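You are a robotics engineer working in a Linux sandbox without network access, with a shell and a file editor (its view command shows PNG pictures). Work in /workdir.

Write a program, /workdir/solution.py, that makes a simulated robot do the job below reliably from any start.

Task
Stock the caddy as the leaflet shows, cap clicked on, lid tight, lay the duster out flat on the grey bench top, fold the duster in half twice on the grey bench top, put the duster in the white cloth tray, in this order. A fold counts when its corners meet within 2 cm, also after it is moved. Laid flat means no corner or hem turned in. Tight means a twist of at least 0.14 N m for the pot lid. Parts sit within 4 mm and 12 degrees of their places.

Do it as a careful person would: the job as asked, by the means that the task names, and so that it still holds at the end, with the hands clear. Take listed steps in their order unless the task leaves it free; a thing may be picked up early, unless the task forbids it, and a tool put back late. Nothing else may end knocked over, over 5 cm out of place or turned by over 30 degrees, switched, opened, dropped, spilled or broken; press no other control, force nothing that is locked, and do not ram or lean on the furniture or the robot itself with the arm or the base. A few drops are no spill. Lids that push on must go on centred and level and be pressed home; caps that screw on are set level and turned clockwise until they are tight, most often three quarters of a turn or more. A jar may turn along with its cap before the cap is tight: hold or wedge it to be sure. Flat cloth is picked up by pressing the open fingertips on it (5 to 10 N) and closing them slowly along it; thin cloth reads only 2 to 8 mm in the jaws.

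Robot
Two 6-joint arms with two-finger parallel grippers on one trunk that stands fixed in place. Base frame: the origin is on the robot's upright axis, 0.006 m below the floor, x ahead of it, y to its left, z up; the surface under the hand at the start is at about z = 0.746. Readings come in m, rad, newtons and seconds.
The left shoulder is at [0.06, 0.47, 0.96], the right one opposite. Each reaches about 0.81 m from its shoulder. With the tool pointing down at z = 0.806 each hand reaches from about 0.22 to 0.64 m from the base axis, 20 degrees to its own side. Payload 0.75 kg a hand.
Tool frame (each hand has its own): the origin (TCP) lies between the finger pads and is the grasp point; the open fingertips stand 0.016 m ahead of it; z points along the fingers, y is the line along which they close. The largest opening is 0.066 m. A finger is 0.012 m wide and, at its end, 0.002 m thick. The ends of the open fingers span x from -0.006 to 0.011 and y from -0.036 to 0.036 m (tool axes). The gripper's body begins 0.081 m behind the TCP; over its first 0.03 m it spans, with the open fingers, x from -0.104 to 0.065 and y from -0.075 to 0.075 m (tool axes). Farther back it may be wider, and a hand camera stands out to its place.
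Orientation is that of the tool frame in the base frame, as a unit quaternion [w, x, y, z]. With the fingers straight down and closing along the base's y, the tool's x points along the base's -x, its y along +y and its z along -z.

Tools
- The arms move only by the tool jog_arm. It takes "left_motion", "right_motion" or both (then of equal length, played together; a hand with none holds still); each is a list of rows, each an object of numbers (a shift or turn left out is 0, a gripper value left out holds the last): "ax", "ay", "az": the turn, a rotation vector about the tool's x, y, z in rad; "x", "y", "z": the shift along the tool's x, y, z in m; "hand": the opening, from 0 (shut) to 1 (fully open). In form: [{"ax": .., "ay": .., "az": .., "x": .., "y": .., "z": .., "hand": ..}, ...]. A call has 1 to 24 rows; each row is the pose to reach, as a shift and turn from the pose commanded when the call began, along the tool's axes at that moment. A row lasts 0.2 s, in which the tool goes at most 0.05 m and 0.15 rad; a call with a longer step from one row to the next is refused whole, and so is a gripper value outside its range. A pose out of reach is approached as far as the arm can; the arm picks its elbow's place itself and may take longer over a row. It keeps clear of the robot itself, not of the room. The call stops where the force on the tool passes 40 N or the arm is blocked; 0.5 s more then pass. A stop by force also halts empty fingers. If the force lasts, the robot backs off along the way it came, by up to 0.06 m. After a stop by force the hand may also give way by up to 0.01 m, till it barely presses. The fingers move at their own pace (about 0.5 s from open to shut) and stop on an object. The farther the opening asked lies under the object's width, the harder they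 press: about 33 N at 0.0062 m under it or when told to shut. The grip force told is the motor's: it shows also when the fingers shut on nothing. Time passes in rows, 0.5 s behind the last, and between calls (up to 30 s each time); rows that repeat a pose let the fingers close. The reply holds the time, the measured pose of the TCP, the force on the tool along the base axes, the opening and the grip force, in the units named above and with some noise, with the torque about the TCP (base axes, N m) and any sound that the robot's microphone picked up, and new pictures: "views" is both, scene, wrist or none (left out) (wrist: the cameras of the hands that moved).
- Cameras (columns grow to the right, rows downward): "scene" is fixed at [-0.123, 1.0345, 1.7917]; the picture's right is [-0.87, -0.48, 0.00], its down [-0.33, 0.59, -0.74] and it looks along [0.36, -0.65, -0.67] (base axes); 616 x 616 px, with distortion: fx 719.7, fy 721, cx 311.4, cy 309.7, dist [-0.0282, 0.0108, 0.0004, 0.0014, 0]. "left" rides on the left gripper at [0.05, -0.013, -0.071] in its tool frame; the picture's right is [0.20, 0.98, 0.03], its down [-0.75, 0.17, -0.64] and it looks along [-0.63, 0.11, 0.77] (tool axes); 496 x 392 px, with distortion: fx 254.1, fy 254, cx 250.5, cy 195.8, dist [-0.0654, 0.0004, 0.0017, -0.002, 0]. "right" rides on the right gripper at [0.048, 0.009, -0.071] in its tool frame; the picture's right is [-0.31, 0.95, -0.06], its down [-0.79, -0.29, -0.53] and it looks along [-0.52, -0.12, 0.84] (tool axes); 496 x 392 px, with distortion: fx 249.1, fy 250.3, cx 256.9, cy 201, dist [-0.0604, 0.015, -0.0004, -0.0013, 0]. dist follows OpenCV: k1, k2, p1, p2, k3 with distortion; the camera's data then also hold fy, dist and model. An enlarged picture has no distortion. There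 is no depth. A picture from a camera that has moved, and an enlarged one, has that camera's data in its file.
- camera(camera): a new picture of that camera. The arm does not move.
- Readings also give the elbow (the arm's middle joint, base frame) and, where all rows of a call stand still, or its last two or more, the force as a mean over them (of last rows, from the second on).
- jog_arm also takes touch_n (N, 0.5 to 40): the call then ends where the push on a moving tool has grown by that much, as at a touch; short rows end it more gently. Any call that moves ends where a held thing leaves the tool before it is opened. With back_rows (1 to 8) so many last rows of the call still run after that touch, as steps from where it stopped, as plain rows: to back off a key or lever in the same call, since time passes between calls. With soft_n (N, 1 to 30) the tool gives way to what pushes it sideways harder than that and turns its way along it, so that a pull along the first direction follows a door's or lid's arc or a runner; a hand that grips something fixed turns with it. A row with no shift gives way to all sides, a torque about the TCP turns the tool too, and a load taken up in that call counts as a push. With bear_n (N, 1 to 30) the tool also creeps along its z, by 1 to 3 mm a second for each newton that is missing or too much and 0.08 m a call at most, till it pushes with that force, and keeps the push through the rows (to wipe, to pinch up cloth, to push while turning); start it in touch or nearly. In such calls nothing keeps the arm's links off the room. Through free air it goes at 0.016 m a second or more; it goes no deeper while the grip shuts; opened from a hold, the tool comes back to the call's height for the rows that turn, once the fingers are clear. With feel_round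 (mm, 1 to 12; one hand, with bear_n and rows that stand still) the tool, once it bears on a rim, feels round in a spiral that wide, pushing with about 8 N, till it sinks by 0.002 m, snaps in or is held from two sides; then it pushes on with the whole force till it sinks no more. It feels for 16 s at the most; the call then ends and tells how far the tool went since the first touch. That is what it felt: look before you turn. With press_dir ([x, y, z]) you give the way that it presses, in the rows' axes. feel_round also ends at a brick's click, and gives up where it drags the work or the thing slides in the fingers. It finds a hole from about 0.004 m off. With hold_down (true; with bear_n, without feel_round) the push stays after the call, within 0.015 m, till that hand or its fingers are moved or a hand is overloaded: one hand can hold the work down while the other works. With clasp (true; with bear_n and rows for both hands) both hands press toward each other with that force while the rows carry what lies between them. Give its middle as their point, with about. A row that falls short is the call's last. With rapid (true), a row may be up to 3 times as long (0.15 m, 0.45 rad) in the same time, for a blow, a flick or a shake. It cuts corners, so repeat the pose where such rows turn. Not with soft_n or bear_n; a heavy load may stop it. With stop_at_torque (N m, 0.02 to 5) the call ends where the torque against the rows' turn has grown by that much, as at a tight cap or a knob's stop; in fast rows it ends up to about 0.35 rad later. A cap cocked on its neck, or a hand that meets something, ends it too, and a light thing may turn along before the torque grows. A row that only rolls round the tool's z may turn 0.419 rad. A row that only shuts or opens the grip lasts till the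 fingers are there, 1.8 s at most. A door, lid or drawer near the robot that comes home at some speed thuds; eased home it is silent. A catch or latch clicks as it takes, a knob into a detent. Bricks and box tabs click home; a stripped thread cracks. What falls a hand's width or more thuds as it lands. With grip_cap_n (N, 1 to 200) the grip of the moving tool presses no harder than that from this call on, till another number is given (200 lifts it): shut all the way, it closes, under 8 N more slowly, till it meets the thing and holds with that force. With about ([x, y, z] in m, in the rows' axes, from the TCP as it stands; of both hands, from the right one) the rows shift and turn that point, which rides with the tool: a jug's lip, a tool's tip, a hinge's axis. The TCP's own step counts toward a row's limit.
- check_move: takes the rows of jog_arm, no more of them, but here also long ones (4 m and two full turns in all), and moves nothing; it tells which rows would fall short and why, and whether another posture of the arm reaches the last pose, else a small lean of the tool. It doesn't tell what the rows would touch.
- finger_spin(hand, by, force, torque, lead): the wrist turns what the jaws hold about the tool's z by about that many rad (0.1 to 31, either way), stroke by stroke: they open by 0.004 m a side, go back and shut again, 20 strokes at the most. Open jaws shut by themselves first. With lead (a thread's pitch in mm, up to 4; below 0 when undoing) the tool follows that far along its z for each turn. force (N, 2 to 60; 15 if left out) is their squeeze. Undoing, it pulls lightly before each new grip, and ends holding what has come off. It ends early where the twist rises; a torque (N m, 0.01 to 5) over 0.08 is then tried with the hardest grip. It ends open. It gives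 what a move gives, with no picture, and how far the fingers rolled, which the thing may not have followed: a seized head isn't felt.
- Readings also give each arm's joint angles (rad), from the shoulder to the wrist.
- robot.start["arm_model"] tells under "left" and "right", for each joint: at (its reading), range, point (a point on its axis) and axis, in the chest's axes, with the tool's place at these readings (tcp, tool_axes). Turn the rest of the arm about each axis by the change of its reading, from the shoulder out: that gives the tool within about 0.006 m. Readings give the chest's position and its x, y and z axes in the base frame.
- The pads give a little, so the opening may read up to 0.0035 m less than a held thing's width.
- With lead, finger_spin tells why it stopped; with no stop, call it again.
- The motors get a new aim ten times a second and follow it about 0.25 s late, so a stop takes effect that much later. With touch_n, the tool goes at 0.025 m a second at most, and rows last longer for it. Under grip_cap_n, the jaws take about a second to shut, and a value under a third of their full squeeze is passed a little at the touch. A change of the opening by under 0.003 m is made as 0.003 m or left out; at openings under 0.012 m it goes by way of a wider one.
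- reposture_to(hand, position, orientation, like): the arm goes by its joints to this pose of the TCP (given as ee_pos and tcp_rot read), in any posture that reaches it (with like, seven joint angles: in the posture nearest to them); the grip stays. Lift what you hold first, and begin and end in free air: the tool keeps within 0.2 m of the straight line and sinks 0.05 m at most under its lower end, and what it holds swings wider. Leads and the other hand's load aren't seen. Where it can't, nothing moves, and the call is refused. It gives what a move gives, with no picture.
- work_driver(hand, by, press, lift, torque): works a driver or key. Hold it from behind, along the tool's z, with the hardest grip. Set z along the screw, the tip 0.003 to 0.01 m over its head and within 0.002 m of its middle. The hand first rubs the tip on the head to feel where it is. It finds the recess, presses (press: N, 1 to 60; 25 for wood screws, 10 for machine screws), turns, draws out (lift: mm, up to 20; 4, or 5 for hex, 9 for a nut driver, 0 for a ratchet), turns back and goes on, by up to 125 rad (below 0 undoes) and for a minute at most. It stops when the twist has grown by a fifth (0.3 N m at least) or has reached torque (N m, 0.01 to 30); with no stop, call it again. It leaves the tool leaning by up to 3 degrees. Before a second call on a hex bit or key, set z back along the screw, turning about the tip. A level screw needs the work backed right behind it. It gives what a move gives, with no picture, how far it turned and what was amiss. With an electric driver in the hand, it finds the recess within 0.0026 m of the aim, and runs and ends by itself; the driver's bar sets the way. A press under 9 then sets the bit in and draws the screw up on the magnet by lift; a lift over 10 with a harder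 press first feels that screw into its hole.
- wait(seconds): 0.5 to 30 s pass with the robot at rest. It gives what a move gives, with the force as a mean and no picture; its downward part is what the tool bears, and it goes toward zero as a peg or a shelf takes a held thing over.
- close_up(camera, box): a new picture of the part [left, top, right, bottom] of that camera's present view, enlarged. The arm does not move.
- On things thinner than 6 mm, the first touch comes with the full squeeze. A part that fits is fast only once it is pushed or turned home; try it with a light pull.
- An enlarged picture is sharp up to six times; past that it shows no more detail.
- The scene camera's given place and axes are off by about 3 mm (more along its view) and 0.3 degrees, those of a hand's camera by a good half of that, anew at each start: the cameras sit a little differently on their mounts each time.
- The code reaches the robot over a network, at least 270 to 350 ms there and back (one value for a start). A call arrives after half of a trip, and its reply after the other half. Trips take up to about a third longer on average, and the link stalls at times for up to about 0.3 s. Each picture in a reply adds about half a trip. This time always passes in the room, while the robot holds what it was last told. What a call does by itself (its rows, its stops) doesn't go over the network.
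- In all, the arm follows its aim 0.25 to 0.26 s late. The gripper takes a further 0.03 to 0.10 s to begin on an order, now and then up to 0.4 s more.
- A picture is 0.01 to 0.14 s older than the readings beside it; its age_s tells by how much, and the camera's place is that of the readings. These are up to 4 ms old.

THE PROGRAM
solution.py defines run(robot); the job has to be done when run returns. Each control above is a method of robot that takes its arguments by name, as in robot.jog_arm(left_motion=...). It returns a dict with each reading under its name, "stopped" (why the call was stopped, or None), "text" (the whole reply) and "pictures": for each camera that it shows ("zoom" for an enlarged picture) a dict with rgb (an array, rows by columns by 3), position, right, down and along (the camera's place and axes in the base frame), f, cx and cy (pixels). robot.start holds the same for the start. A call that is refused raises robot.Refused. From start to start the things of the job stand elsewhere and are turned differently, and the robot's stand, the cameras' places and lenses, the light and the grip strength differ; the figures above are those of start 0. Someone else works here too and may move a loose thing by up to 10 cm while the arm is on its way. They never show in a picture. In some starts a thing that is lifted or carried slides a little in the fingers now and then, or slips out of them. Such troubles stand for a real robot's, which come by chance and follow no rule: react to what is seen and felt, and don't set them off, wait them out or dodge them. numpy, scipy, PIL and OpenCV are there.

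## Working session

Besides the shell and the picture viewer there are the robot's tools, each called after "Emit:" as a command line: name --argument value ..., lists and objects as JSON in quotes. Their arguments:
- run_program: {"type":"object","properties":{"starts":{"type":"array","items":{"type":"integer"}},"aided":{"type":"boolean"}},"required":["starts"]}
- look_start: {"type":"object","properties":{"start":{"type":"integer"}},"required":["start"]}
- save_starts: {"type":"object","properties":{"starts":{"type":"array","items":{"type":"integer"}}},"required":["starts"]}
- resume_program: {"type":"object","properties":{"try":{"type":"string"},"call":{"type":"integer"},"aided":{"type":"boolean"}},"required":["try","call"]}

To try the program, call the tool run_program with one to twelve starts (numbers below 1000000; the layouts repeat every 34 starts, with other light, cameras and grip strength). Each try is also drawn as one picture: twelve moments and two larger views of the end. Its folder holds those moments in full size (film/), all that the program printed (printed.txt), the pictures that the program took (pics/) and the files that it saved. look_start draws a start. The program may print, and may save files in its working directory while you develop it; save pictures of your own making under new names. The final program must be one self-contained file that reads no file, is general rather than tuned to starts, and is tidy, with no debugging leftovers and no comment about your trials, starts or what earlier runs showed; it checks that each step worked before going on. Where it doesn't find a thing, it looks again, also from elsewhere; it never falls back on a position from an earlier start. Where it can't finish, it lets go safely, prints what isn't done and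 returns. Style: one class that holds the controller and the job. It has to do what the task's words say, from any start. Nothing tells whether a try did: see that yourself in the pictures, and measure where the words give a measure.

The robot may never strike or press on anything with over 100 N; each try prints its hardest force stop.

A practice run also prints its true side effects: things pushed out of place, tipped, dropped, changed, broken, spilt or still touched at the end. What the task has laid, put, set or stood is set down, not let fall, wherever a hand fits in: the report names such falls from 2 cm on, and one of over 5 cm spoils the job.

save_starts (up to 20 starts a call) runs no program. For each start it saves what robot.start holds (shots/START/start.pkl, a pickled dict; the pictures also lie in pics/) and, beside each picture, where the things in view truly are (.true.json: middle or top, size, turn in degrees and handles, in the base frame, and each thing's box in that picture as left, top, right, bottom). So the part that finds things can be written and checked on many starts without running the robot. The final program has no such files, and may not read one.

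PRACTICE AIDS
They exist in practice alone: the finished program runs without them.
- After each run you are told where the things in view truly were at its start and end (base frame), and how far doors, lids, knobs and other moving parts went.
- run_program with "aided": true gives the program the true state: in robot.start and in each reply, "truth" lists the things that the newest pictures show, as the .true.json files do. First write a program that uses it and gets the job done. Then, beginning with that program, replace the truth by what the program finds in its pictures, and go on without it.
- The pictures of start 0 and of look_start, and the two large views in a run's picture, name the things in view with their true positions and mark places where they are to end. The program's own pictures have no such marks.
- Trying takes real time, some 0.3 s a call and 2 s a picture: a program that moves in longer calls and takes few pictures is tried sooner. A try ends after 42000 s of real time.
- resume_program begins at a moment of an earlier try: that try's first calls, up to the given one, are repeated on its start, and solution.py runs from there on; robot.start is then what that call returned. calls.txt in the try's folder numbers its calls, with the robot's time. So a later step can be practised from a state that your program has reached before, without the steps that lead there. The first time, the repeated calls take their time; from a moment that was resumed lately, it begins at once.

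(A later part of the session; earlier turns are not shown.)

```bash
cd /workdir && cat > tmp/chain.py <<'E'
import numpy as np, itertools, sys
def sim(rows,depth,P,T=None):
    """rows: (K,R,2) back,height at 0.2 s; P list of (kappa,curl,mu,tau,damp). x=back (away from robot)"""
    rows=np.array(rows,float);K,R,_=rows.shape;P=np.array(P);M=len(P)
    L=depth-.024;n=int(round(L/.028));l=L/n
    kap,curl,mu,tau,damp=[np.tile(c,K) for c in P.T];rr=np.repeat(rows,M,0);B=K*M
    x=np.zeros((n+1,B,2));x[...,0]=rr[:,0,0];x[...,1]=rr[:,0,1]-l*np.arange(n+1)[:,None];v=np.zeros_like(x);h=rr[:,0].copy()
    dt=.001;rest=np.zeros((n-1,B));rest[-1]=-curl;w=np.ones(n+1);w[0]=0;far=np.zeros(B)
    for i in range(-1200,int(((R-1)*.2+.7)/dt)):
        t=max(i*dt/.2,0);k=min(int(t),R-2);f=min(t-k,1);aim=rr[:,k]*(1-f)+rr[:,k+1]*f;h+=(aim-h)*(dt/tau)[:,None]
        d=x[1:]-x[:-1];a=np.arctan2(d[...,0],-d[...,1]);b=(np.diff(a,axis=0)+np.pi+1*np.sign(curl))%(2*np.pi)-np.pi-1*np.sign(curl)
        tq=-kap*9.81*(b-rest);q=np.zeros((n,B));q[1:]+=tq;q[:-1]-=tq;nn=np.stack([np.cos(a),np.sin(a)],-1)*q[...,None]
        F=np.zeros_like(x);F[1:]+=nn;F[:-1]-=nn;F[...,1]-=9.81
        dv=v[1:]-v[:-1];F[1:]-=6*dv;F[:-1]+=6*dv
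        v+=dt*(F-v*(damp if i>=0 else damp*0+10)[None,:,None]);p=x+dt*v;p[0]=h
        for it in range(4):
            for s in (0,1):
                A,Bb=p[s:-1:2],p[s+1::2];A=A[:len(Bb)];wa=w[s:-1:2][:len(Bb),None,None];d=Bb-A;r=np.hypot(d[...,0],d[...,1])[...,None];c=d*(1-l/r)/(wa+1);A+=wa*c;Bb-=c
            pen=np.maximum(-p[...,1],0);p[...,1]+=pen;sl=p[...,0]-x[...,0];p[...,0]-=np.clip(sl,-mu*pen,mu*pen)
        v=(p-x)/dt;x=p;far=np.maximum(far,x[...,0].max(0))
        if i==-1: hang=np.degrees(a[-1])
    ok=(x[-1,:,0]>x[-2,:,0])&(x[-2,:,0]>x[-3,:,0])
    return ok.reshape(K,M),x[-1,:,0].reshape(K,M),far.reshape(K,M),hang[:M]
def pad(paths):
    R=max(map(len,paths));return [list(p)+[p[-1]]*(R-len(p)) for p in paths]
def slow(stops,step=.016):
    s=np.array(stops);g=np.r_[0,np.cumsum(np.linalg.norm(np.diff(s,axis=0),axis=1))];u=np.linspace(0,g[-1],int(g[-1]/step)+2);return list(zip(np.interp(u,g,s[:,0]),np.interp(u,g,s[:,1])))
P=list(itertools.product((.2,.5,1.2),(.6,1.2,1.8),(.4,.8),(.05,.18),(.3,2.5)))
if __name__=='__main__':
  for D in (.272,.354):
    C={'base':slow([(D+.035,D+.01),(D-.015,D-.047),(D-.1,D-.125)],.024),'shallow':slow([(D+.07,D-.015),(D-.04,D-.048),(D-.1,D-.125)],.026)}
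    for v,u,dz in itertools.product((.05,.08,.11),(.035,.06),(.035,.06,.085)):
        C[f'fling {v} {u} {dz}']=[(D+.03-2*v,D),(D+.03-v,D),(D+.03,D),(D+.03-u,D-dz),(D+.03-2*u,D-min(2*dz,.125)),(D-.1,D-.125)]
    ok,tip,far,hang=sim(pad(C.values()),D,P)
    print(D,'hang curl',hang.reshape(9,-1).mean(1).round())
    for k,o,t,f in zip(C,ok,tip,far): print(f'{k:26s}',o.reshape(9,-1).sum(1),'ok',o.mean().round(2),'tip-final',(1000*(np.percentile(t[o],[5,50,95])-D+.024)).round() if o.any() else '', 'far',round(f.max()-D+.024,2))
E
time python tmp/chain.py
```

```text
0.272 hang curl [ -5. -11. -16. -10. -20. -31. -16. -33. -51.]
base                       [0 0 0 0 0 0 0 0 0] ok 0.0 tip-final  far 0.07
shallow                    [8 8 8 8 8 2 8 2 0] ok 0.72 tip-final [37. 54. 65.] far 0.11
fling 0.05 0.035 0.035     [8 8 8 8 8 8 8 8 6] ok 0.97 tip-final [37. 57. 69.] far 0.13
fling 0.05 0.035 0.06      [2 2 3 2 2 2 5 4 2] ok 0.33 tip-final [48. 60. 76.] far 0.13
fling 0.05 0.035 0.085     [0 0 0 0 0 0 5 1 1] ok 0.1 tip-final [34. 41. 64.] far 0.12
fling 0.05 0.06 0.035      [8 8 8 8 8 8 8 8 6] ok 0.97 tip-final [-35.  15.  40.] far 0.12
fling 0.05 0.06 0.06       [5 5 5 5 6 6 7 6 6] ok 0.71 tip-final [16. 47. 59.] far 0.12
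fling 0.05 0.06 0.085      [2 1 1 2 1 2 5 3 3] ok 0.28 tip-final [29. 52. 59.] far 0.12
fling 0.08 0.035 0.035     [8 8 8 8 8 8 8 8 6] ok 0.97 tip-final [14. 53. 69.] far 0.17
fling 0.08 0.035 0.06      [4 4 4 4 4 4 6 5 5] ok 0.56 tip-final [51. 68. 81.] far 0.17
fling 0.08 0.035 0.085     [2 2 2 2 2 2 5 3 2] ok 0.31 tip-final [40. 62. 75.] far 0.16
fling 0.08 0.06 0.035      [8 8 8 8 8 7 8 8 6] ok 0.96 tip-final [-42.   7.  38.] far 0.16
fling 0.08 0.06 0.06       [6 6 6 6 6 7 8 7 7] ok 0.82 tip-final [-7. 41. 64.] far 0.16
fling 0.08 0.06 0.085      [3 4 4 4 4 4 6 5 6] ok 0.56 tip-final [ 3. 42. 60.] far 0.16
fling 0.11 0.035 0.035     [8 8 8 8 8 8 8 8 7] ok 0.99 tip-final [-9. 44. 66.] far 0.2
fling 0.11 0.035 0.06      [6 6 6 6 6 6 7 6 6] ok 0.76 tip-final [32. 60. 75.] far 0.2
fling 0.11 0.035 0.085     [3 4 4 4 4 4 5 5 4] ok 0.51 tip-final [48. 63. 80.] far 0.2
fling 0.11 0.06 0.035      [8 8 8 8 8 7 8 8 7] ok 0.97 tip-final [-46.   3.  37.] far 0.19
fling 0.11 0.06 0.06       [6 7 7 7 8 8 8 8 8] ok 0.93 tip-final [-22.  33.  56.] far 0.19
fling 0.11 0.06 0.085      [4 4 5 5 6 6 6 6 7] ok 0.68 tip-final [-13.  37.  62.] far 0.19
0.354 hang curl [ -5. -11. -16. -10. -20. -31. -16. -33. -51.]
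base                       [3 0 0 0 0 0 0 0 0] ok 0.04 tip-final [37. 37. 49.] far 0.07
shallow                    [8 8 8 8 8 3 8 3 0] ok 0.75 tip-final [45. 61. 72.] far 0.11
fling 0.05 0.035 0.035     [6 6 6 6 6 6 7 7 4] ok 0.75 tip-final [23. 55. 67.] far 0.14
fling 0.05 0.035 0.06      [0 0 0 0 0 0 3 1 0] ok 0.06 tip-final [37. 49. 63.] far 0.14
fling 0.05 0.035 0.085     [0 0 0 0 0 0 3 0 0] ok 0.04 tip-final [24. 27. 38.] far 0.13
fling 0.05 0.06 0.035      [8 8 8 8 8 8 8 8 6] ok 0.97 tip-final [-24.  31.  51.] far 0.14
fling 0.05 0.06 0.06       [2 2 2 3 3 3 5 4 3] ok 0.38 tip-final [11. 44. 60.] far 0.13
fling 0.05 0.06 0.085      [0 0 0 0 0 0 3 2 2] ok 0.1 tip-final [30. 41. 47.] far 0.12
fling 0.08 0.035 0.035     [6 6 7 7 7 7 8 8 6] ok 0.86 tip-final [-13.  47.  73.] far 0.19
fling 0.08 0.035 0.06      [2 2 2 2 2 2 6 3 3] ok 0.33 tip-final [10. 47. 73.] far 0.18
fling 0.08 0.035 0.085     [0 0 0 0 0 0 4 2 0] ok 0.08 tip-final [28. 43. 58.] far 0.17
fling 0.08 0.06 0.035      [8 8 8 8 8 8 8 8 6] ok 0.97 tip-final [-35.  25.  53.] far 0.18
fling 0.08 0.06 0.06       [4 4 4 4 4 4 6 5 6] ok 0.57 tip-final [-26.  26.  56.] far 0.18
fling 0.08 0.06 0.085      [2 2 2 2 2 2 4 3 3] ok 0.31 tip-final [-10.  40.  55.] far 0.16
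fling 0.11 0.035 0.035     [8 8 8 8 8 8 8 8 7] ok 0.99 tip-final [-43.  27.  71.] far 0.23
fling 0.11 0.035 0.06      [4 4 4 4 4 4 6 5 4] ok 0.54 tip-final [-36.  25.  63.] far 0.23
fling 0.11 0.035 0.085     [2 2 2 2 2 2 6 3 3] ok 0.33 tip-final [ 1. 42. 74.] far 0.21
fling 0.11 0.06 0.035      [8 8 8 8 8 7 8 8 7] ok 0.97 tip-final [-38.  16.  54.] far 0.22
fling 0.11 0.06 0.06       [6 6 6 6 6 6 6 6 6] ok 0.75 tip-final [-52.  21.  65.] far 0.22
fling 0.11 0.06 0.085      [3 4 4 4 4 4 6 5 4] ok 0.53 tip-final [-37.  21.  56.] far 0.2
real	0m15.008s
user	0m14.645s
sys	0m0.448s
```

```bash
cd /workdir && python - <<'E'
s=open('tmp/chain.py').read()
s=s.replace("kap,curl,mu,tau,damp=[np.tile(c,K) for c in P.T];rr=np.repeat(rows,M,0);B=K*M","kap,curl,mu,tau,damp,dz=[np.tile(c,K) for c in P.T];rr=np.repeat(rows,M,0);B=K*M;rr[...,1]+=dz[:,None]")
s=s[:s.index("P=list")]
open('tmp/chain.py','w').write(s)
E
cat > tmp/chain2.py <<'E'
from chain import *
rng=np.random.default_rng(1);M=24
P=np.c_[rng.choice([.3,.6,1.2],M),rng.uniform(.9,1.9,M),rng.uniform(.35,.8,M),rng.uniform(.04,.2,M),rng.uniform(.2,2.5,M),np.linspace(-.014,.014,M)]
def path(D,start,nf,h0,a,x1):
    r=[(D+x1-.045*nf+.045*i,D+h0) for i in range(nf+1)]
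    for ang in a: r.append((r[-1][0]-.045*np.cos(ang),r[-1][1]-.045*np.sin(ang)))
    return r+slow([r[-1],(D-.15,D-.16)],.02)[1:]
D=float(sys.argv[1]);C={}
for nf,h0,a,x1 in itertools.product((0,2,3),(0,-.012),[(.3,.3,1.2),(.5,.5,1.),(.75,.75),(.6,.2,1.),(.2,.6,1.),(0,.6,1.2),(.9,.3,.8)],(.03,)):
    C[str((nf,h0,a,x1))]=path(D,0,nf,h0,a,x1)
ok,tip,far,hang=sim(pad(C.values()),D,P)
print(D,np.sort(hang).round())
for k,o,t,f in zip(C,ok,tip,far): print(D,f'{k:36s}','ok',o.mean().round(2),'tip-final',(1000*(np.percentile(t[o],[5,50,95])-D+.024)).round() if o.any() else '', 'far',round(f.max()-D+.024,2))
E
cd tmp; (python chain2.py .272 > c1.txt & python chain2.py .354 > c2.txt; wait); head -1 c1.txt; paste <(tail -n +2 c1.txt | cut -c7-) <(tail -n +2 c2.txt | cut -c43-)
```

```text
0.272 [-47. -45. -42. -42. -38. -37. -37. -37. -35. -33. -33. -31. -30. -23.
-22. -20. -20. -18. -17. -16. -14. -12. -12.]	12. -12.]
(0, 0, (0.3, 0.3, 1.2), 0.03)        ok 0.25 tip-final [ 1. 20. 29.] far 0.07	 ok 0.54 tip-final [-6. 13. 29.] far 0.07
(0, 0, (0.5, 0.5, 1.0), 0.03)        ok 0.54 tip-final [12. 34. 42.] far 0.07	 ok 0.67 tip-final [19. 32. 43.] far 0.07
(0, 0, (0.75, 0.75), 0.03)           ok 0.25 tip-final [33. 37. 42.] far 0.08	 ok 0.25 tip-final [33. 39. 44.] far 0.08
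(0, 0, (0.6, 0.2, 1.0), 0.03)        ok 0.58 tip-final [ 2. 28. 40.] far 0.07	 ok 0.67 tip-final [ 9. 26. 40.] far 0.07
(0, 0, (0.2, 0.6, 1.0), 0.03)        ok 0.38 tip-final [-2. 16. 29.] far 0.07	 ok 0.54 tip-final [ 2. 21. 34.] far 0.07
(0, 0, (0, 0.6, 1.2), 0.03)          ok 0.12 tip-final [ 4.  9. 15.] far 0.07	 ok 0.42 tip-final [-6.  9. 20.] far 0.07
(0, 0, (0.9, 0.3, 0.8), 0.03)        ok 0.67 tip-final [27. 37. 44.] far 0.07	 ok 0.46 tip-final [28. 39. 47.] far 0.07
(0, -0.012, (0.3, 0.3, 1.2), 0.03)   ok 0.67 tip-final [ 8. 34. 42.] far 0.07	 ok 0.75 tip-final [16. 35. 43.] far 0.07
(0, -0.012, (0.5, 0.5, 1.0), 0.03)   ok 0.58 tip-final [32. 39. 48.] far 0.07	 ok 0.5 tip-final [26. 42. 48.] far 0.07
(0, -0.012, (0.75, 0.75), 0.03)      ok 0.04 tip-final [40. 40. 40.] far 0.08	 ok 0.0 tip-final  far 0.08
(0, -0.012, (0.6, 0.2, 1.0), 0.03)   ok 0.75 tip-final [28. 36. 42.] far 0.07	 ok 0.67 tip-final [28. 38. 45.] far 0.07
(0, -0.012, (0.2, 0.6, 1.0), 0.03)   ok 0.67 tip-final [16. 32. 43.] far 0.07	 ok 0.67 tip-final [21. 34. 44.] far 0.07
(0, -0.012, (0, 0.6, 1.2), 0.03)     ok 0.46 tip-final [ 4. 25. 37.] far 0.07	 ok 0.62 tip-final [10. 24. 41.] far 0.07
(0, -0.012, (0.9, 0.3, 0.8), 0.03)   ok 0.42 tip-final [28. 36. 44.] far 0.08	 ok 0.17 tip-final [32. 38. 43.] far 0.08
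(2, 0, (0.3, 0.3, 1.2), 0.03)        ok 0.58 tip-final [-11.  -2.  22.] far 0.11	 ok 0.75 tip-final [-8.  7. 29.] far 0.13
(2, 0, (0.5, 0.5, 1.0), 0.03)        ok 0.75 tip-final [14. 26. 47.] far 0.12	 ok 1.0 tip-final [ 5. 26. 49.] far 0.13
(2, 0, (0.75, 0.75), 0.03)           ok 1.0 tip-final [31. 46. 59.] far 0.12	 ok 0.92 tip-final [31. 51. 60.] far 0.13
(2, 0, (0.6, 0.2, 1.0), 0.03)        ok 0.75 tip-final [ 2. 13. 37.] far 0.12	 ok 0.92 tip-final [-2. 16. 37.] far 0.13
(2, 0, (0.2, 0.6, 1.0), 0.03)        ok 0.71 tip-final [-4.  7. 33.] far 0.11	 ok 0.83 tip-final [-0. 14. 37.] far 0.13
(2, 0, (0, 0.6, 1.2), 0.03)          ok 0.54 tip-final [-16.  -2.  20.] far 0.11	 ok 0.71 tip-final [-5.  8. 30.] far 0.13
(2, 0, (0.9, 0.3, 0.8), 0.03)        ok 0.88 tip-final [23. 38. 49.] far 0.12	 ok 0.92 tip-final [14. 37. 47.] far 0.12
(2, -0.012, (0.3, 0.3, 1.2), 0.03)   ok 0.75 tip-final [ 7. 17. 39.] far 0.11	 ok 0.96 tip-final [ 2. 23. 43.] far 0.13
(2, -0.012, (0.5, 0.5, 1.0), 0.03)   ok 1.0 tip-final [18. 37. 51.] far 0.11	 ok 0.88 tip-final [26. 42. 55.] far 0.12
(2, -0.012, (0.75, 0.75), 0.03)      ok 0.79 tip-final [42. 54. 60.] far 0.11	 ok 0.62 tip-final [42. 58. 66.] far 0.12
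(2, -0.012, (0.6, 0.2, 1.0), 0.03)   ok 0.88 tip-final [18. 28. 43.] far 0.11	 ok 0.92 tip-final [11. 30. 41.] far 0.12
(2, -0.012, (0.2, 0.6, 1.0), 0.03)   ok 0.83 tip-final [14. 26. 46.] far 0.11	 ok 1.0 tip-final [ 9. 28. 50.] far 0.13
(2, -0.012, (0, 0.6, 1.2), 0.03)     ok 0.71 tip-final [ 7. 15. 40.] far 0.11	 ok 0.88 tip-final [10. 26. 44.] far 0.13
(2, -0.012, (0.9, 0.3, 0.8), 0.03)   ok 0.83 tip-final [34. 47. 55.] far 0.11	 ok 0.71 tip-final [30. 49. 55.] far 0.11
(3, 0, (0.3, 0.3, 1.2), 0.03)        ok 0.42 tip-final [-19.   3.  19.] far 0.11	 ok 0.67 tip-final [-21.   1.  27.] far 0.13
(3, 0, (0.5, 0.5, 1.0), 0.03)        ok 0.71 tip-final [10. 24. 48.] far 0.11	 ok 0.88 tip-final [ 4. 23. 46.] far 0.13
(3, 0, (0.75, 0.75), 0.03)           ok 0.88 tip-final [35. 52. 60.] far 0.11	 ok 0.96 tip-final [27. 48. 64.] far 0.13
(3, 0, (0.6, 0.2, 1.0), 0.03)        ok 0.58 tip-final [ 1. 16. 42.] far 0.11	 ok 0.79 tip-final [-6. 13. 37.] far 0.13
(3, 0, (0.2, 0.6, 1.0), 0.03)        ok 0.5 tip-final [-8. 10. 30.] far 0.11	 ok 0.71 tip-final [-8. 10. 37.] far 0.13
(3, 0, (0, 0.6, 1.2), 0.03)          ok 0.25 tip-final [-13.   1.  16.] far 0.11	 ok 0.58 tip-final [-11.   1.  28.] far 0.13
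(3, 0, (0.9, 0.3, 0.8), 0.03)        ok 0.79 tip-final [31. 44. 54.] far 0.11	 ok 1.0 tip-final [ 6. 35. 55.] far 0.13
(3, -0.012, (0.3, 0.3, 1.2), 0.03)   ok 0.75 tip-final [ 5. 16. 40.] far 0.11	 ok 0.83 tip-final [-4. 18. 39.] far 0.13
(3, -0.012, (0.5, 0.5, 1.0), 0.03)   ok 0.88 tip-final [27. 41. 55.] far 0.11	 ok 0.96 tip-final [19. 39. 56.] far 0.13
(3, -0.012, (0.75, 0.75), 0.03)      ok 0.88 tip-final [45. 57. 64.] far 0.11	 ok 0.88 tip-final [40. 57. 67.] far 0.13
(3, -0.012, (0.6, 0.2, 1.0), 0.03)   ok 0.79 tip-final [23. 32. 47.] far 0.11	 ok 0.96 tip-final [ 5. 28. 48.] far 0.13
(3, -0.012, (0.2, 0.6, 1.0), 0.03)   ok 0.75 tip-final [17. 28. 48.] far 0.11	 ok 0.92 tip-final [ 2. 25. 46.] far 0.13
(3, -0.012, (0, 0.6, 1.2), 0.03)     ok 0.58 tip-final [ 2. 16. 39.] far 0.11	 ok 0.79 tip-final [ 0. 20. 43.] far 0.13
(3, -0.012, (0.9, 0.3, 0.8), 0.03)   ok 0.88 tip-final [35. 51. 57.] far 0.11	 ok 0.88 tip-final [33. 49. 61.] far 0.13
```

```bash
cd /workdir && python dev/show.py ease; cat > tmp/k4.py <<'E'
from dev.util import *
j=state('093_start30','site');j.note=lambda *a:0;j.place={};print(j.level)
j.site=pose(np.eye(3),[.43,0,j.level])
for L in (.272,.354):
  print('side hem of length',L,' rows x near corner, cols y',np.arange(.06,.22,.02).round(2))
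  for x in np.arange(.23,.36,.02):
    row=''
    for y in np.arange(.06,.22,.02):
        W=.626-L;c=np.array([[x+L,y,0],[x+L,y-W,0],[x,y-W,0],[x,y,0]])+j.level*UP;rim=even_ring(c);C=rim_corners(rim)
        h=max(zip(C,C[1:]+C[:1]),key=lambda h:(h[0][0]+h[1][0])[1]);row+=' #' if j.hem_grips(rim,*h) else ' .'
    print(round(x,2),row)
for r in (10,12,13,14,2,28,30,32,33,5,6):
    j=state(f'093_start{r}','site');print(r,j.site[:2,3],round(bearing(j.site[:,0]),2),'edge margin',j.bench_margin(carry(j.site,box_corners(DUSTER_SIZE)[:4])).min().round(3),{n:round(float(distance_to(n,j.place[n],carry(j.site,even_ring(box_corners(DUSTER_SIZE)[:4]))).min()),3) for n in ('caddy','tray','rest','leaflet') if n in j.place})
E
time python tmp/k4.py
```

```text
    def ease(self, hand, tool, width, skip, load=None, rises=(0.02, 0.045, 0.075), least=0.0005):
        """How good a pose is that is reached from above: the more, the better; None if it won't do."""
        q = self.posture(hand, tool)
        if joint_room(q) < -0.07 or carry(tool, hand_points(width))[:, 2].min() < self.level - 0.003:
            return None
        way = [q] + [self.posture(hand, shifted(tool, rise * UP)) for rise in rises]
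        room = min(map(joint_room, way))
        gap = min(self.clearance(hand, p, width, (*skip, "bench", "duster"), load) for p in way)
        if gap < least or room < -0.07 or np.abs(way[-1] - q).max() > 0.8:
            return None
        return (min(gap, 0.015) * 50 + min(room, 0.2) + 15 * min(room, 0.0) - 0.08 * (abs(q[3]) + abs(q[5]))
                - 2 * max(0.0, 0.95 - q[2]))
0.7341177431335161
side hem of length 0.272  rows x near corner, cols y [0.06 0.08 0.1  0.12 0.14 0.16 0.18 0.2 ]Traceback (most recent call last):
  File "/workdir/tmp/k4.py", line 10, in <module>
    h=max(zip(C,C[1:]+C[:1]),key=lambda h:(h[0][0]+h[1][0])[1]);row+=' #' if j.hem_grips(rim,*h) else ' .'
                                                                             ~~~~~~~~~~~^^^^^^^^
  File "/workdir/dev/lib.py", line 2306, in hem_grips
    options[hand] = self.stances(hand, spot, outward[hand], [pose(np.eye(3), 0.027 * outward[hand])] + [
                    ~~~~~~~~~~~~^^^^^^^^^^^^^^^^^^^^^^^^^^^^^^^^^^^^^^^^^^^^^^^^^^^^^^^^^^^^^^^^^^^^^^^^
        shifted(hinge(self.corner_hold(hand, np.eye(4), outward[hand], side * self.site[:3, 0], hanging), spot),
        ^^^^^^^^^^^^^^^^^^^^^^^^^^^^^^^^^^^^^^^^^^^^^^^^^^^^^^^^^^^^^^^^^^^^^^^^^^^^^^^^^^^^^^^^^^^^^^^^^^^^^^^^
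                goal - spot + hanging * 0.2 * (UP - side * self.site[:3, 0])) for hanging in (1, 0)])
                ^^^^^^^^^^^^^^^^^^^^^^^^^^^^^^^^^^^^^^^^^^^^^^^^^^^^^^^^^^^^^^^^^^^^^^^^^^^^^^^^^^^^^
  File "/workdir/dev/lib.py", line 2110, in stances
    eases = list(itertools.takewhile(lambda ease: ease is not None, (self.ease(hand, tool, 0.05, ()) for tool in tools)))
  File "/workdir/dev/lib.py", line 2110, in <genexpr>
    eases = list(itertools.takewhile(lambda ease: ease is not None, (self.ease(hand, tool, 0.05, ()) for tool in tools)))
                                                                     ~~~~~~~~~^^^^^^^^^^^^^^^^^^^^^^
  File "/workdir/dev/lib.py", line 1458, in ease
    gap = min(self.clearance(hand, p, width, (*skip, "bench", "duster"), load) for p in way)
  File "/workdir/dev/lib.py", line 1458, in <genexpr>
    gap = min(self.clearance(hand, p, width, (*skip, "bench", "duster"), load) for p in way)
              ~~~~~~~~~~~~~~^^^^^^^^^^^^^^^^^^^^^^^^^^^^^^^^^^^^^^^^^^^^^^^^^^
  File "/workdir/dev/lib.py", line 959, in clearance
    return min((np.min(gaps, 0) - girth).min(), platform)
                ~~~~~~^^^^^^^^^
    return _wrapreduction(a, np.minimum, 'min', axis, None, out,
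                          keepdims=keepdims, initial=initial, where=where)
    return ufunc.reduce(obj, axis, dtype, out, **passkwargs)
           ~~~~~~~~~~~~^^^^^^^^^^^^^^^^^^^^^^^^^^^^^^^^^^^^^
ValueError: zero-size array to reduction operation minimum which has no identity

real	0m0.708s
user	0m0.733s
sys	0m0.088s
```

```bash
cd /workdir && sed -i "s/j.place={}/j.place={'leaflet':j.place['leaflet']}/" tmp/k4.py && time python tmp/k4.py
```

```text
0.7341177431335161
side hem of length 0.272  rows x near corner, cols y [0.06 0.08 0.1  0.12 0.14 0.16 0.18 0.2 ]
0.23  # # # . . . . .
0.25  # # # # # # . .
0.27  # # # # # . # .
0.29  # # # # # # . .
0.31  # # # # # # . .
0.33  # # # # # # . .
0.35  . # # # # . . .
side hem of length 0.354  rows x near corner, cols y [0.06 0.08 0.1  0.12 0.14 0.16 0.18 0.2 ]
0.23  # # # . . . . .
0.25  # # # # # # . .
0.27  # # # # # . . .
0.29  . # # # # . . .
0.31  . . # # # # . .
0.33  . . . . # . . .
0.35  . . . . . . . .
10 [ 0.42 -0.01] 0.0 edge margin 0.054 {'caddy': 0.059, 'tray': 0.055, 'rest': 0.055, 'leaflet': 0.095}
12 [0.42 0.02] 0.0 edge margin 0.046 {'caddy': 0.099, 'tray': 0.072, 'rest': 0.091, 'leaflet': 0.082}
13 [0.41 0.1 ] -0.1 edge margin 0.04 {'caddy': 0.07, 'tray': 0.059, 'rest': 0.152, 'leaflet': 0.098}
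14 [ 0.44 -0.02] 0.1 edge margin 0.042 {'caddy': 0.056, 'tray': 0.044, 'rest': 0.125, 'leaflet': 0.079}
2 [ 0.41 -0.08] 0.0 edge margin 0.043 {'caddy': 0.066, 'tray': -0.004, 'rest': 0.061, 'leaflet': 0.095}
28 [ 0.42 -0.02] 0.0 edge margin 0.042 {'caddy': 0.073, 'tray': 0.049, 'rest': 0.095, 'leaflet': 0.058}
30 [ 0.46 -0.04] 0.0 edge margin 0.035 {'caddy': 0.064, 'tray': 0.049, 'rest': 0.153, 'leaflet': 0.125}
32 [ 0.42 -0.1 ] 0.0 edge margin 0.018 {'caddy': -0.004, 'tray': 0.061, 'rest': 0.029, 'leaflet': 0.1}
33 [ 0.44 -0.08] 0.2 edge margin 0.044 {'caddy': 0.098, 'tray': 0.081, 'rest': 0.15, 'leaflet': 0.057}
5 [ 0.46 -0.02] 0.0 edge margin 0.051 {'caddy': 0.036, 'tray': 0.036, 'rest': 0.139, 'leaflet': 0.07}
6 [ 0.44 -0.05] 0.0 edge margin 0.042 {'caddy': 0.094, 'tray': 0.084, 'rest': 0.059, 'leaflet': 0.099}
real	0m8.960s
user	0m8.985s
sys	0m0.100s
```

```bash
cd /workdir && for s in 32 2 5 14; do echo == $s; grep -E "\] (site|towed|tray) |   now" runs/093_start$s/notes.txt | sed -e 's/  */ /g' | cut -c1-170 | tail -8; done; grep -h "blocked\|passed its limit\|left the tool" runs/093_start*/notes.txt | grep '>>' | cut -c1-260
```

```text
== 32
[479 923.1] tray 0.9405 ('vs truth', [-4.3, -1.2, -0.5], -112.0, 0) 68.1542
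[479 923.1] site -6.1165 [ 0.09 -0.31 0. ] [0.44 0.05 0.74] -0.1
[479 923.1] site -9.8582 [ 0.04 -0.32 0. ] [0.42 0.08 0.74] -0.1
[479 923.1] site -11.0138 [ 0.04 -0.28 0. ] [0.42 0.08 0.74] -0.1
[479 923.1] site -11.2343 [ 0.01 0.04 -0. ] [ 0.42 -0.1 0.74] 0.0
[485 940.7] towed can [ 0.01 0.04 -0. ] [ -8.38 -23.25 -0.4 ] [ 5.7 -7.5 -2.9]
[495 948.7] now [0.57 0.17 0.74] [('can', 0.801, 0, -97.0), ('oil', 0.801, 0, 55.0), ('cap', 0.845, 0, 124.0), ('lid', 0.8, 0, 146.0), ('pot', 0.776, 0, 179.0), ('caddy',
== 2
[391 756.0] tray 0.5733 ('vs truth', [3.1, 0.4, -0.5], -108.0, 0) 71.9954
[391 756.0] site -7.3506 [0.04 0.15 0. ] [ 0.41 -0.08 0.73] 0.0
[397 773.3] towed lid [0.04 0.15 0. ] [ -4.12 -17.02 0.27] [-7.5 -1.9 0.8]
[407 781.2] now [0.56 0.27 0.73] [('can', 0.792, 0, -36.0), ('oil', 0.792, 0, 156.0), ('cap', 0.835, 0, -21.0), ('lid', 0.791, 0, 68.0), ('pot', 0.767, 0, 119.0), ('caddy
== 5
[490 919.9] tray 0.9141 ('vs truth', [-0.6, -0.5, -0.5], -101.0, 0) 79.4976
[490 919.9] site -4.3296 [ 0.04 0.07 -0. ] [ 0.46 -0.02 0.74] 0.0
[496 936.2] towed can [ 0.04 0.07 -0. ] [ -5.43 -18.89 -0.73] [-10.1 -2.4 2. ]
[506 945.1] now [0.58 0.3 0.74] [('can', 0.806, 0, -165.0), ('oil', 0.806, 0, 55.0), ('cap', 0.85, 0, 56.0), ('lid', 0.805, 0, -96.0), ('pot', 0.781, 0, -124.0), ('caddy'
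== 14
[412 770.7] tray 0.4765 ('vs truth', [-2.0, -1.5, -0.5], -115.0, 0) 64.1587
[412 770.7] site -2.9 [ 0.03 0.07 -0. ] [ 0.44 -0.02 0.75] 0.1
[418 786.0] towed can [ 0.03 0.07 -0. ] [ -4.03 -19.65 -0.07] [-7.3 -2.4 0.5]
[428 793.5] now [0.58 0.32 0.75] [('can', 0.806, 0, -60.0), ('oil', 0.805, 0, 64.0), ('cap', 0.849, 0, 151.0), ('lid', 0.805, 0, -4.0), ('pot', 0.781, 0, 75.0), ('caddy',
[628 1197.6]    >> jog_arm stopped in row 4 (left hand): the held thing left the tool; the commanded pose is now the measured one | 
[652 1229.1]    >> jog_arm stopped in row 2 (left hand): the force on the tool passed its limit at 40 N (the readings are from after the stop) (hand on the other arm); the commanded pose is now the measured one | 
[689 1295.4]    >> jog_arm stopped in row 9 (right hand): the held thing left the tool; the commanded pose is now the measured one | 
[778 1472.4]    >> jog_arm stopped in row 2 (right hand): the held thing left the tool; the commanded pose is now the measured one | 
[418 779.0]    >> jog_arm stopped in row 4 (left hand): the held thing left the tool; the commanded pose is now the measured one | 
[641 1222.6]    >> jog_arm stopped in row 4 (left hand): the held thing left the tool; the commanded pose is now the measured one | 
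[470 906.0]    >> jog_arm stopped in row 2 (right hand): the held thing left the tool; the commanded pose is now the measured one | 
[686 1328.5]    >> jog_arm stopped in row 4 (left hand): the held thing left the tool; the commanded pose is now the measured one | 
[669 1339.8]    >> jog_arm stopped in row 14 (right hand): the held thing left the tool; the commanded pose is now the measured one | 
[805 1548.7]    >> jog_arm stopped in row 9 (right hand): the held thing left the tool; the commanded pose is now the measured one | 
[823 1572.7]    >> jog_arm stopped in row 1 (left hand): the arm was blocked (hand on the other arm); the commanded pose is now the measured one | left hand out of reach, approached as far as the arm can: row 1 (row 1: the arm would meet the other arm; short b
```

```bash
cd /workdir && cat > tmp/k5.py <<'E'
from dev.util import *
for r,a,b in (('093_start10',646,655),('093_start5',816,826)):
    j=state(r,'site');log=pickle.load(open(f'runs/{r}/log.pkl','rb'))
    for e in log:
        if a<=e['n']<=b and e['control']=='jog_arm':
            T={h:e['tool'][h]@pose(np.eye(3),TIPS) for h in HANDS}
            print(r,e['n'],{k:len(v) for k,v in e['args'].items()},[(T[h][:3,3]-j.level*UP).round(3) for h in HANDS],[T[h][:3,2] for h in HANDS],round(j.hand_gap(T),3),round(j.arm_gap(e['q']),3))
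E
python tmp/k5.py; python dev/show.py arm_spine; grep -E "^\[(63[7-9]|64[0-9]|81[6-9]) " runs/093_start10/notes.txt runs/093_start5/notes.txt | grep -E "aim|grips|PULL" | sed -e 's/  */ /g'| cut -c1-150;  python tmp/show.py 4 480 093_start10:f637,f640,f648 093_start5:f816,f819 093_start33:f680,f698,f743
```

```text
093_start10 647 {'right_motion': 24, 'left_motion': 24} [array([ 0.26, -0.13,  0.17]), array([ 0.39, -0.09,  0.22])] [array([ 0.12, -0.38, -0.92]), array([ 0.18,  0.08, -0.98])] 0.008 -0.069
093_start10 650 {'left_motion': 1} [array([ 0.26, -0.13,  0.17]), array([ 0.39, -0.09,  0.22])] [array([ 0.12, -0.38, -0.92]), array([ 0.18,  0.08, -0.98])] 0.008 -0.069
093_start10 651 {'right_motion': 1} [array([ 0.26, -0.13,  0.17]), array([ 0.39, -0.09,  0.22])] [array([ 0.12, -0.38, -0.92]), array([ 0.18,  0.08, -0.98])] 0.008 -0.069
093_start10 652 {'left_motion': 10, 'right_motion': 10} [array([ 0.26, -0.13,  0.17]), array([ 0.39, -0.09,  0.22])] [array([ 0.12, -0.38, -0.92]), array([ 0.18,  0.09, -0.98])] 0.007 -0.069
093_start10 654 {'left_motion': 1} [array([ 0.26, -0.13,  0.18]), array([ 0.39, -0.09,  0.22])] [array([ 0.12, -0.38, -0.92]), array([ 0.18,  0.09, -0.98])] 0.006 -0.07
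093_start10 655 {'right_motion': 1} [array([ 0.26, -0.13,  0.18]), array([ 0.39, -0.09,  0.22])] [array([ 0.12, -0.38, -0.92]), array([ 0.18,  0.09, -0.98])] 0.006 -0.07
093_start5 817 {'left_motion': 10} [array([0.44, 0.07, 0.17]), array([0.36, 0.08, 0.16])] [array([ 0.03, -0.01, -1.  ]), array([ 0.24,  0.4 , -0.88])] 0.011 -0.056
093_start5 818 {'right_motion': 7} [array([0.44, 0.07, 0.17]), array([0.36, 0.08, 0.16])] [array([ 0.03, -0.01, -1.  ]), array([ 0.24,  0.4 , -0.88])] 0.011 -0.056
093_start5 821 {'left_motion': 1} [array([0.44, 0.07, 0.17]), array([0.36, 0.08, 0.16])] [array([ 0.03, -0.01, -1.  ]), array([ 0.24,  0.4 , -0.88])] 0.011 -0.056
093_start5 822 {'right_motion': 1} [array([0.44, 0.07, 0.17]), array([0.36, 0.08, 0.16])] [array([ 0.03, -0.01, -1.  ]), array([ 0.24,  0.4 , -0.88])] 0.011 -0.056
093_start5 823 {'left_motion': 11, 'right_motion': 11} [array([0.44, 0.07, 0.17]), array([0.36, 0.08, 0.16])] [array([ 0.03, -0.01, -1.  ]), array([ 0.24,  0.4 , -0.88])] 0.011 -0.056
093_start5 825 {'left_motion': 1} [array([0.44, 0.07, 0.17]), array([0.36, 0.08, 0.16])] [array([ 0.03, -0.01, -1.  ]), array([ 0.24,  0.4 , -0.88])] 0.011 -0.056
093_start5 826 {'right_motion': 1} [array([0.44, 0.07, 0.17]), array([0.36, 0.08, 0.16])] [array([ 0.03, -0.01, -1.  ]), array([ 0.24,  0.4 , -0.88])] 0.011 -0.056
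    def arm_spine(self, hand, q):
        """Points along an arm, with the radius that it has there."""
        elbow, tool = arm_frames(hand, q + self.zero[hand])
        wrist, body = carry(tool, [[0, 0, -HAND_LENGTH], [-0.02, 0, -0.1]])
        links = [(SHOULDER[hand] - 0.12 * UP, elbow, 0.06), (elbow, wrist, 0.055), (wrist, body, 0.09),
                 (body, tool[:3, 3], 0.045)]
        return np.vstack([np.c_[np.linspace(a, b, 7), np.full(7, radius)] for a, b, radius in links])
runs/093_start10/notes.txt:[637 1211.2] grips 1 [ 0.39 -0.2 ] [ 0.59 -0.04] [1, 0] False
runs/093_start10/notes.txt:[637 1211.2] PULL right [ 0.39 -0.19] [0. 0.06]
runs/093_start10/notes.txt:[640 1215.5] aim right [-0.51 0.39] 0.0
runs/093_start10/notes.txt:[646 1220.7] grips 1 [ 0.39 -0.2 ] [ 0.58 -0.02] [1, 1] True
runs/093_start10/notes.txt:[648 1223.6] aim right [-0.09 0.51] 0.0112
runs/093_start5/notes.txt:[816 1561.5] PULL right [ 0.45 -0.04] [-0.09 -0.12]
runs/093_start5/notes.txt:[819 1567.1] aim right [1.3 0.59] 0.0494
```

View /workdir/tmp/o.png

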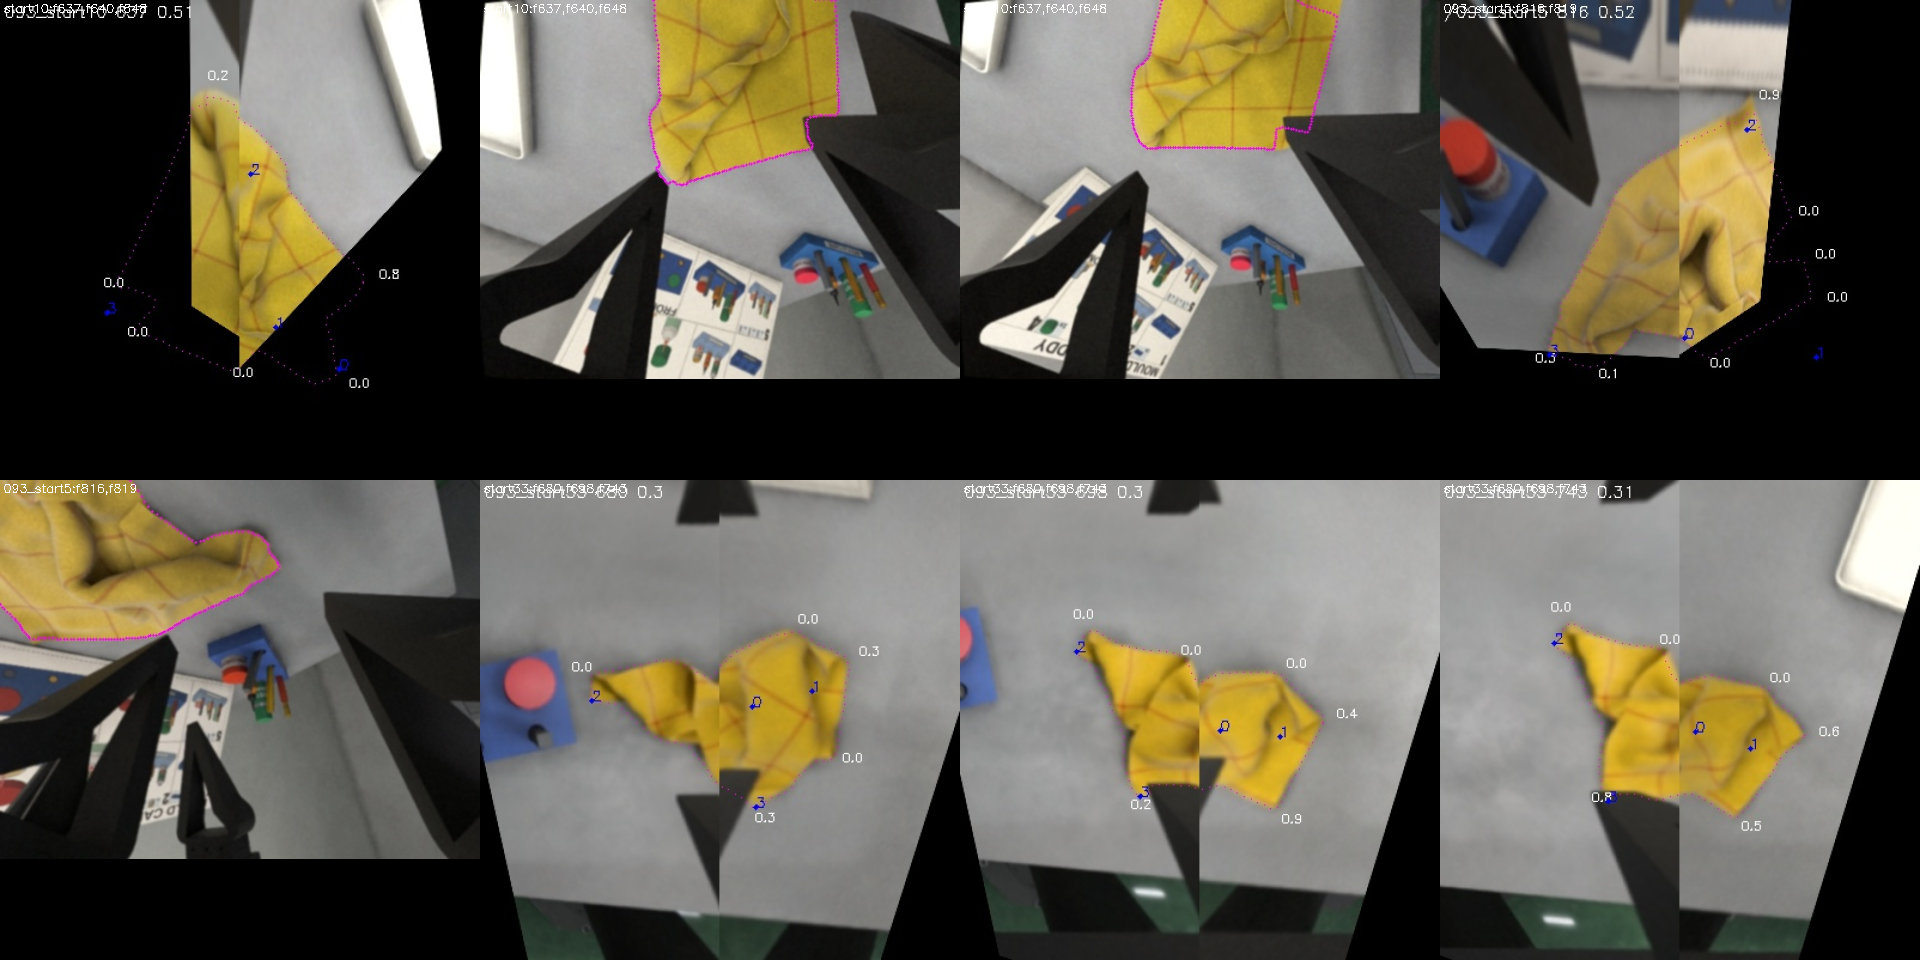

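```bash
cd /workdir && cat > tmp/k5.py <<'E'
from dev.util import *
import re
for r,a,b in (('093_start10',627,657),('093_start5',804,828)):
    j=state(r,'site');log=pickle.load(open(f'runs/{r}/log.pkl','rb'))
    for e in log:
        if a<=e['n']<=b and e['control']=='jog_arm' and max(map(len,e['args'].values()))>1:
            T={h:e['tool'][h]@pose(np.eye(3),TIPS) for h in HANDS}
            m=re.findall(r'(left|right) hand out of reach.*?\((row [^)]{0,70})',e['reply']['text'])
            print(e['n'],{k[0]:len(v) for k,v in e['args'].items()},*[(T[h][:3,3]-j.level*UP).round(3) for h in HANDS],round(j.hand_gap(T),3),m)
E
python tmp/k5.py; grep -c "meet the other" runs/093_start*/notes.txt | tr '\n' ' '; grep -h ">> jog_arm" runs/093_start*/notes.txt | grep -o "(row [0-9]*: [a-z ]*" | sed 's/.*: //' | sort | uniq -c
```

```text
628 {'l': 14, 'r': 14} [ 0.3  -0.11  0.08] [ 0.56 -0.1   0.08] 0.074 []
630 {'r': 21} [ 0.29 -0.11  0.07] [ 0.39 -0.1   0.1 ] 0.005 [('right', 'row 17: the arm would meet the other arm; short by 0.03 m and 0.017 rad')]
632 {'l': 7} [ 0.29 -0.11  0.07] [ 0.39 -0.09  0.1 ] 0.005 [('left', 'row 3: the arm would meet the other arm; short by 0.005 m and 0.0 rad')]
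634 {'r': 6} [ 0.29 -0.12  0.12] [ 0.38 -0.09  0.16] 0.005 [('right', 'row 6: the arm would meet the other arm; short by 0.004 m and 0.0 rad')]
635 {'l': 12, 'r': 12} [ 0.29 -0.12  0.16] [ 0.4 -0.1  0.2] 0.008 [('left', 'row 2: the arm would meet the other arm; short by 0.031 m and 0.052 rad')]
638 {'l': 13} [ 0.3  -0.12  0.17] [ 0.4 -0.1  0.2] 0.007 [('left', 'row 1: the arm would meet the other arm; short by 0.022 m and 0.017 rad')]
639 {'r': 5} [ 0.3  -0.12  0.17] [ 0.4 -0.1  0.2] 0.009 [('right', 'row 1: the arm would meet the other arm; short by 0.011 m and 0.052 rad')]
644 {'l': 9, 'r': 9} [ 0.3  -0.11  0.18] [ 0.4  -0.1   0.22] 0.005 [('left', 'row 1: the arm would meet the other arm; short by 0.024 m and 0.035 rad')]
647 {'r': 24, 'l': 24} [ 0.26 -0.13  0.17] [ 0.39 -0.09  0.22] 0.008 [('left', 'row 4: the arm would meet the other arm; short by 0.005 m and 0.07 rad'), ('right', 'row 4: the arm would meet the other arm; short by 0.004 m and 0.052 rad')]
652 {'l': 10, 'r': 10} [ 0.26 -0.13  0.17] [ 0.39 -0.09  0.22] 0.007 []
656 {'l': 10, 'r': 10} [0.42 0.12 0.31] [ 0.45 -0.24  0.3 ] 0.139 []
805 {'l': 13, 'r': 13} [0.54 0.12 0.15] [0.39 0.07 0.15] 0.077 []
807 {'l': 18} [0.47 0.09 0.2 ] [0.36 0.07 0.12] 0.011 [('left', 'row 11: the arm would meet the other arm; short by 0.021 m and 0.0 rad')]
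810 {'r': 5} [0.45 0.07 0.18] [0.36 0.08 0.16] 0.003 [('right', 'row 3: the arm would meet the other arm; short by 0.006 m and 0.0 rad')]
811 {'l': 12, 'r': 12} [0.44 0.06 0.17] [0.36 0.08 0.16] 0.01 [('right', 'row 1: the arm would meet the other arm; short by 0.033 m and 0.052 rad')]
814 {'l': 12, 'r': 12} [0.44 0.07 0.17] [0.36 0.08 0.16] 0.011 [('left', 'row 1: the arm would meet the other arm; short by 0.01 m and 0.035 rad'), ('right', 'row 1: the arm would meet the other arm; short by 0.03 m and 0.035 rad')]
817 {'l': 10} [0.44 0.07 0.17] [0.36 0.08 0.16] 0.011 [('left', 'row 1: the arm would meet the other arm; short by 0.027 m and 0.017 rad')]
818 {'r': 7} [0.44 0.07 0.17] [0.36 0.08 0.16] 0.011 [('right', 'row 1: the arm would meet the other arm; short by 0.016 m and 0.052 rad')]
823 {'l': 11, 'r': 11} [0.44 0.07 0.17] [0.36 0.08 0.16] 0.011 [('left', 'row 1: the arm would meet the other arm; short by 0.013 m and 0.035 rad'), ('right', 'row 1: the arm would meet the other arm; short by 0.024 m and 0.035 rad')]
827 {'l': 11, 'r': 11} [0.51 0.26 0.3 ] [ 0.49 -0.17  0.32] 0.22 []
runs/093_start10/notes.txt:8 runs/093_start12/notes.txt:0 runs/093_start13/notes.txt:0 runs/093_start14/notes.txt:0 runs/093_start2/notes.txt:0 runs/093_start26/notes.txt:0 runs/093_start28/notes.txt:0 runs/093_start30/notes.txt:0 runs/093_start32/notes.txt:0 runs/093_start33/notes.txt:0 runs/093_start5/notes.txt:7 runs/093_start6/notes.txt:0      18 the arm would meet the other arm
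      3 the arm would meet the robot
```

```bash
cd /workdir && ls shots/26 shots/26/pics; python - <<'E'
import json,glob
for d in sorted(glob.glob('shots/*'),key=lambda s:int(s.split('/')[1])):
    T={}
    for f in glob.glob(d+'/pics/*.true.json'):
        x=json.load(open(f));x=x if isinstance(x,list) else x.get('things',x)
        for t in x:T[t['name']]=t
    g=lambda n:(lambda t:(t.get('centre') or t.get('top'))[:2]+[t.get('yaw')] if t else None)(T.get(n))
    b=g('grey bench top');c=g('care caddy')
    if not b or abs(b[2]+90)>8 or abs(b[1]+.08)>.11 or not c or int(d[6:])%34 in(26,9): print(d,'bench',b,'caddy',c,'tray',g('cloth tray'),'rest',g('tool rest'),'duster',g('duster'))
E
python tmp/show.py 3 616 shots/26/pics/000_scene.png shots/26/pics/000_left.png shots/26/pics/000_right.png shots/60/pics/000_scene.png shots/43/pics/000_scene.png shots/63/pics/000_scene.png
```

```text
shots/26:
pics
start.pkl

shots/26/pics:
000_left.json
000_left.png
000_left.true.json
000_right.json
000_right.png
000_right.true.json
000_scene.json
000_scene.png
000_scene.true.json
shots/1 bench None caddy [0.513, 0.212, -91.0] tray [0.532, -0.421, -106.0] rest [0.35, -0.245, -104.0] duster [0.554, -0.073, None]
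shots/3 bench None caddy [0.56, 0.248, -86.0] tray [0.659, -0.365, -108.0] rest [0.355, -0.406, -22.0] duster [0.517, -0.079, None]
shots/9 bench [0.616, -0.187, -89.0] caddy [0.521, 0.258, -4.0] tray [0.609, -0.498, -108.0] rest [0.382, -0.383, -156.0] duster [0.523, -0.225, None]
shots/26 bench None caddy [0.148, 0.706, 11.0] tray [0.656, 0.24, -50.0] rest [0.495, 0.142, -64.0] duster [0.457, 0.423, None]
shots/34 bench None caddy [0.354, 0.326, -105.0] tray None rest [0.419, -0.374, -91.0] duster [0.518, -0.096, None]
shots/35 bench None caddy [0.513, 0.212, -91.0] tray None rest [0.35, -0.245, -104.0] duster [0.554, -0.073, None]
shots/41 bench None caddy [0.524, 0.052, -134.0] tray None rest [0.404, -0.52, -69.0] duster [0.566, -0.228, None]
shots/42 bench [0.589, -0.217, -83.0] caddy [0.529, 0.093, -72.0] tray [0.656, -0.576, -98.0] rest [0.38, -0.623, -123.0] duster [0.503, -0.237, None]
shots/43 bench [0.615, -0.087, -89.0] caddy [0.519, 0.358, -4.0] tray [0.608, -0.398, -108.0] rest [0.38, -0.283, -156.0] duster [0.522, -0.125, None]
shots/47 bench None caddy [0.551, 0.351, 61.0] tray None rest [0.329, -0.279, -82.0] duster [0.513, -0.03, None]
shots/53 bench None caddy [0.584, 0.194, -71.0] tray [0.602, -0.469, -88.0] rest [0.401, -0.474, -147.0] duster [0.555, -0.091, None]
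shots/56 bench None caddy [0.505, 0.306, 93.0] tray None rest [0.333, -0.334, -144.0] duster [0.526, -0.083, None]
shots/60 bench [0.494, 0.471, -44.0] caddy [0.148, 0.706, 11.0] tray None rest [0.495, 0.142, -64.0] duster [0.457, 0.423, None]
shots/61 bench None caddy [0.604, 0.366, 89.0] tray [0.604, -0.34, -83.0] rest [0.381, -0.294, -84.0] duster [0.497, -0.055, None]
shots/63 bench [0.584, 0.312, -93.0] caddy [0.515, 0.766, 77.0] tray [0.566, -0.07, -124.0] rest [0.353, 0.136, -94.0] duster [0.507, 0.286, None]
shots/77 bench None caddy [0.521, 0.258, -4.0] tray [0.609, -0.498, -108.0] rest [0.382, -0.383, -156.0] duster [0.523, -0.225, None]
shots/94 bench None caddy [0.148, 0.706, 11.0] tray None rest None duster [0.457, 0.423, None]
shots/111 bench [0.615, -0.087, -89.0] caddy [0.519, 0.358, -4.0] tray None rest [0.38, -0.283, -156.0] duster [0.522, -0.125, None]
shots/128 bench [0.494, 0.471, -44.0] caddy [0.148, 0.706, 11.0] tray None rest [0.495, 0.142, -64.0] duster [0.457, 0.423, None]
shots/145 bench [0.616, -0.187, -89.0] caddy [0.521, 0.258, -4.0] tray None rest [0.382, -0.383, -156.0] duster [0.523, -0.225, None]
shots/162 bench None caddy [0.148, 0.706, 11.0] tray None rest None duster [0.457, 0.423, None]
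shots/179 bench [0.616, -0.187, -89.0] caddy [0.521, 0.258, -4.0] tray [0.609, -0.498, -108.0] rest [0.382, -0.383, -156.0] duster [0.523, -0.225, None]
shots/196 bench None caddy [0.148, 0.706, 11.0] tray None rest None duster [0.457, 0.423, None]
```

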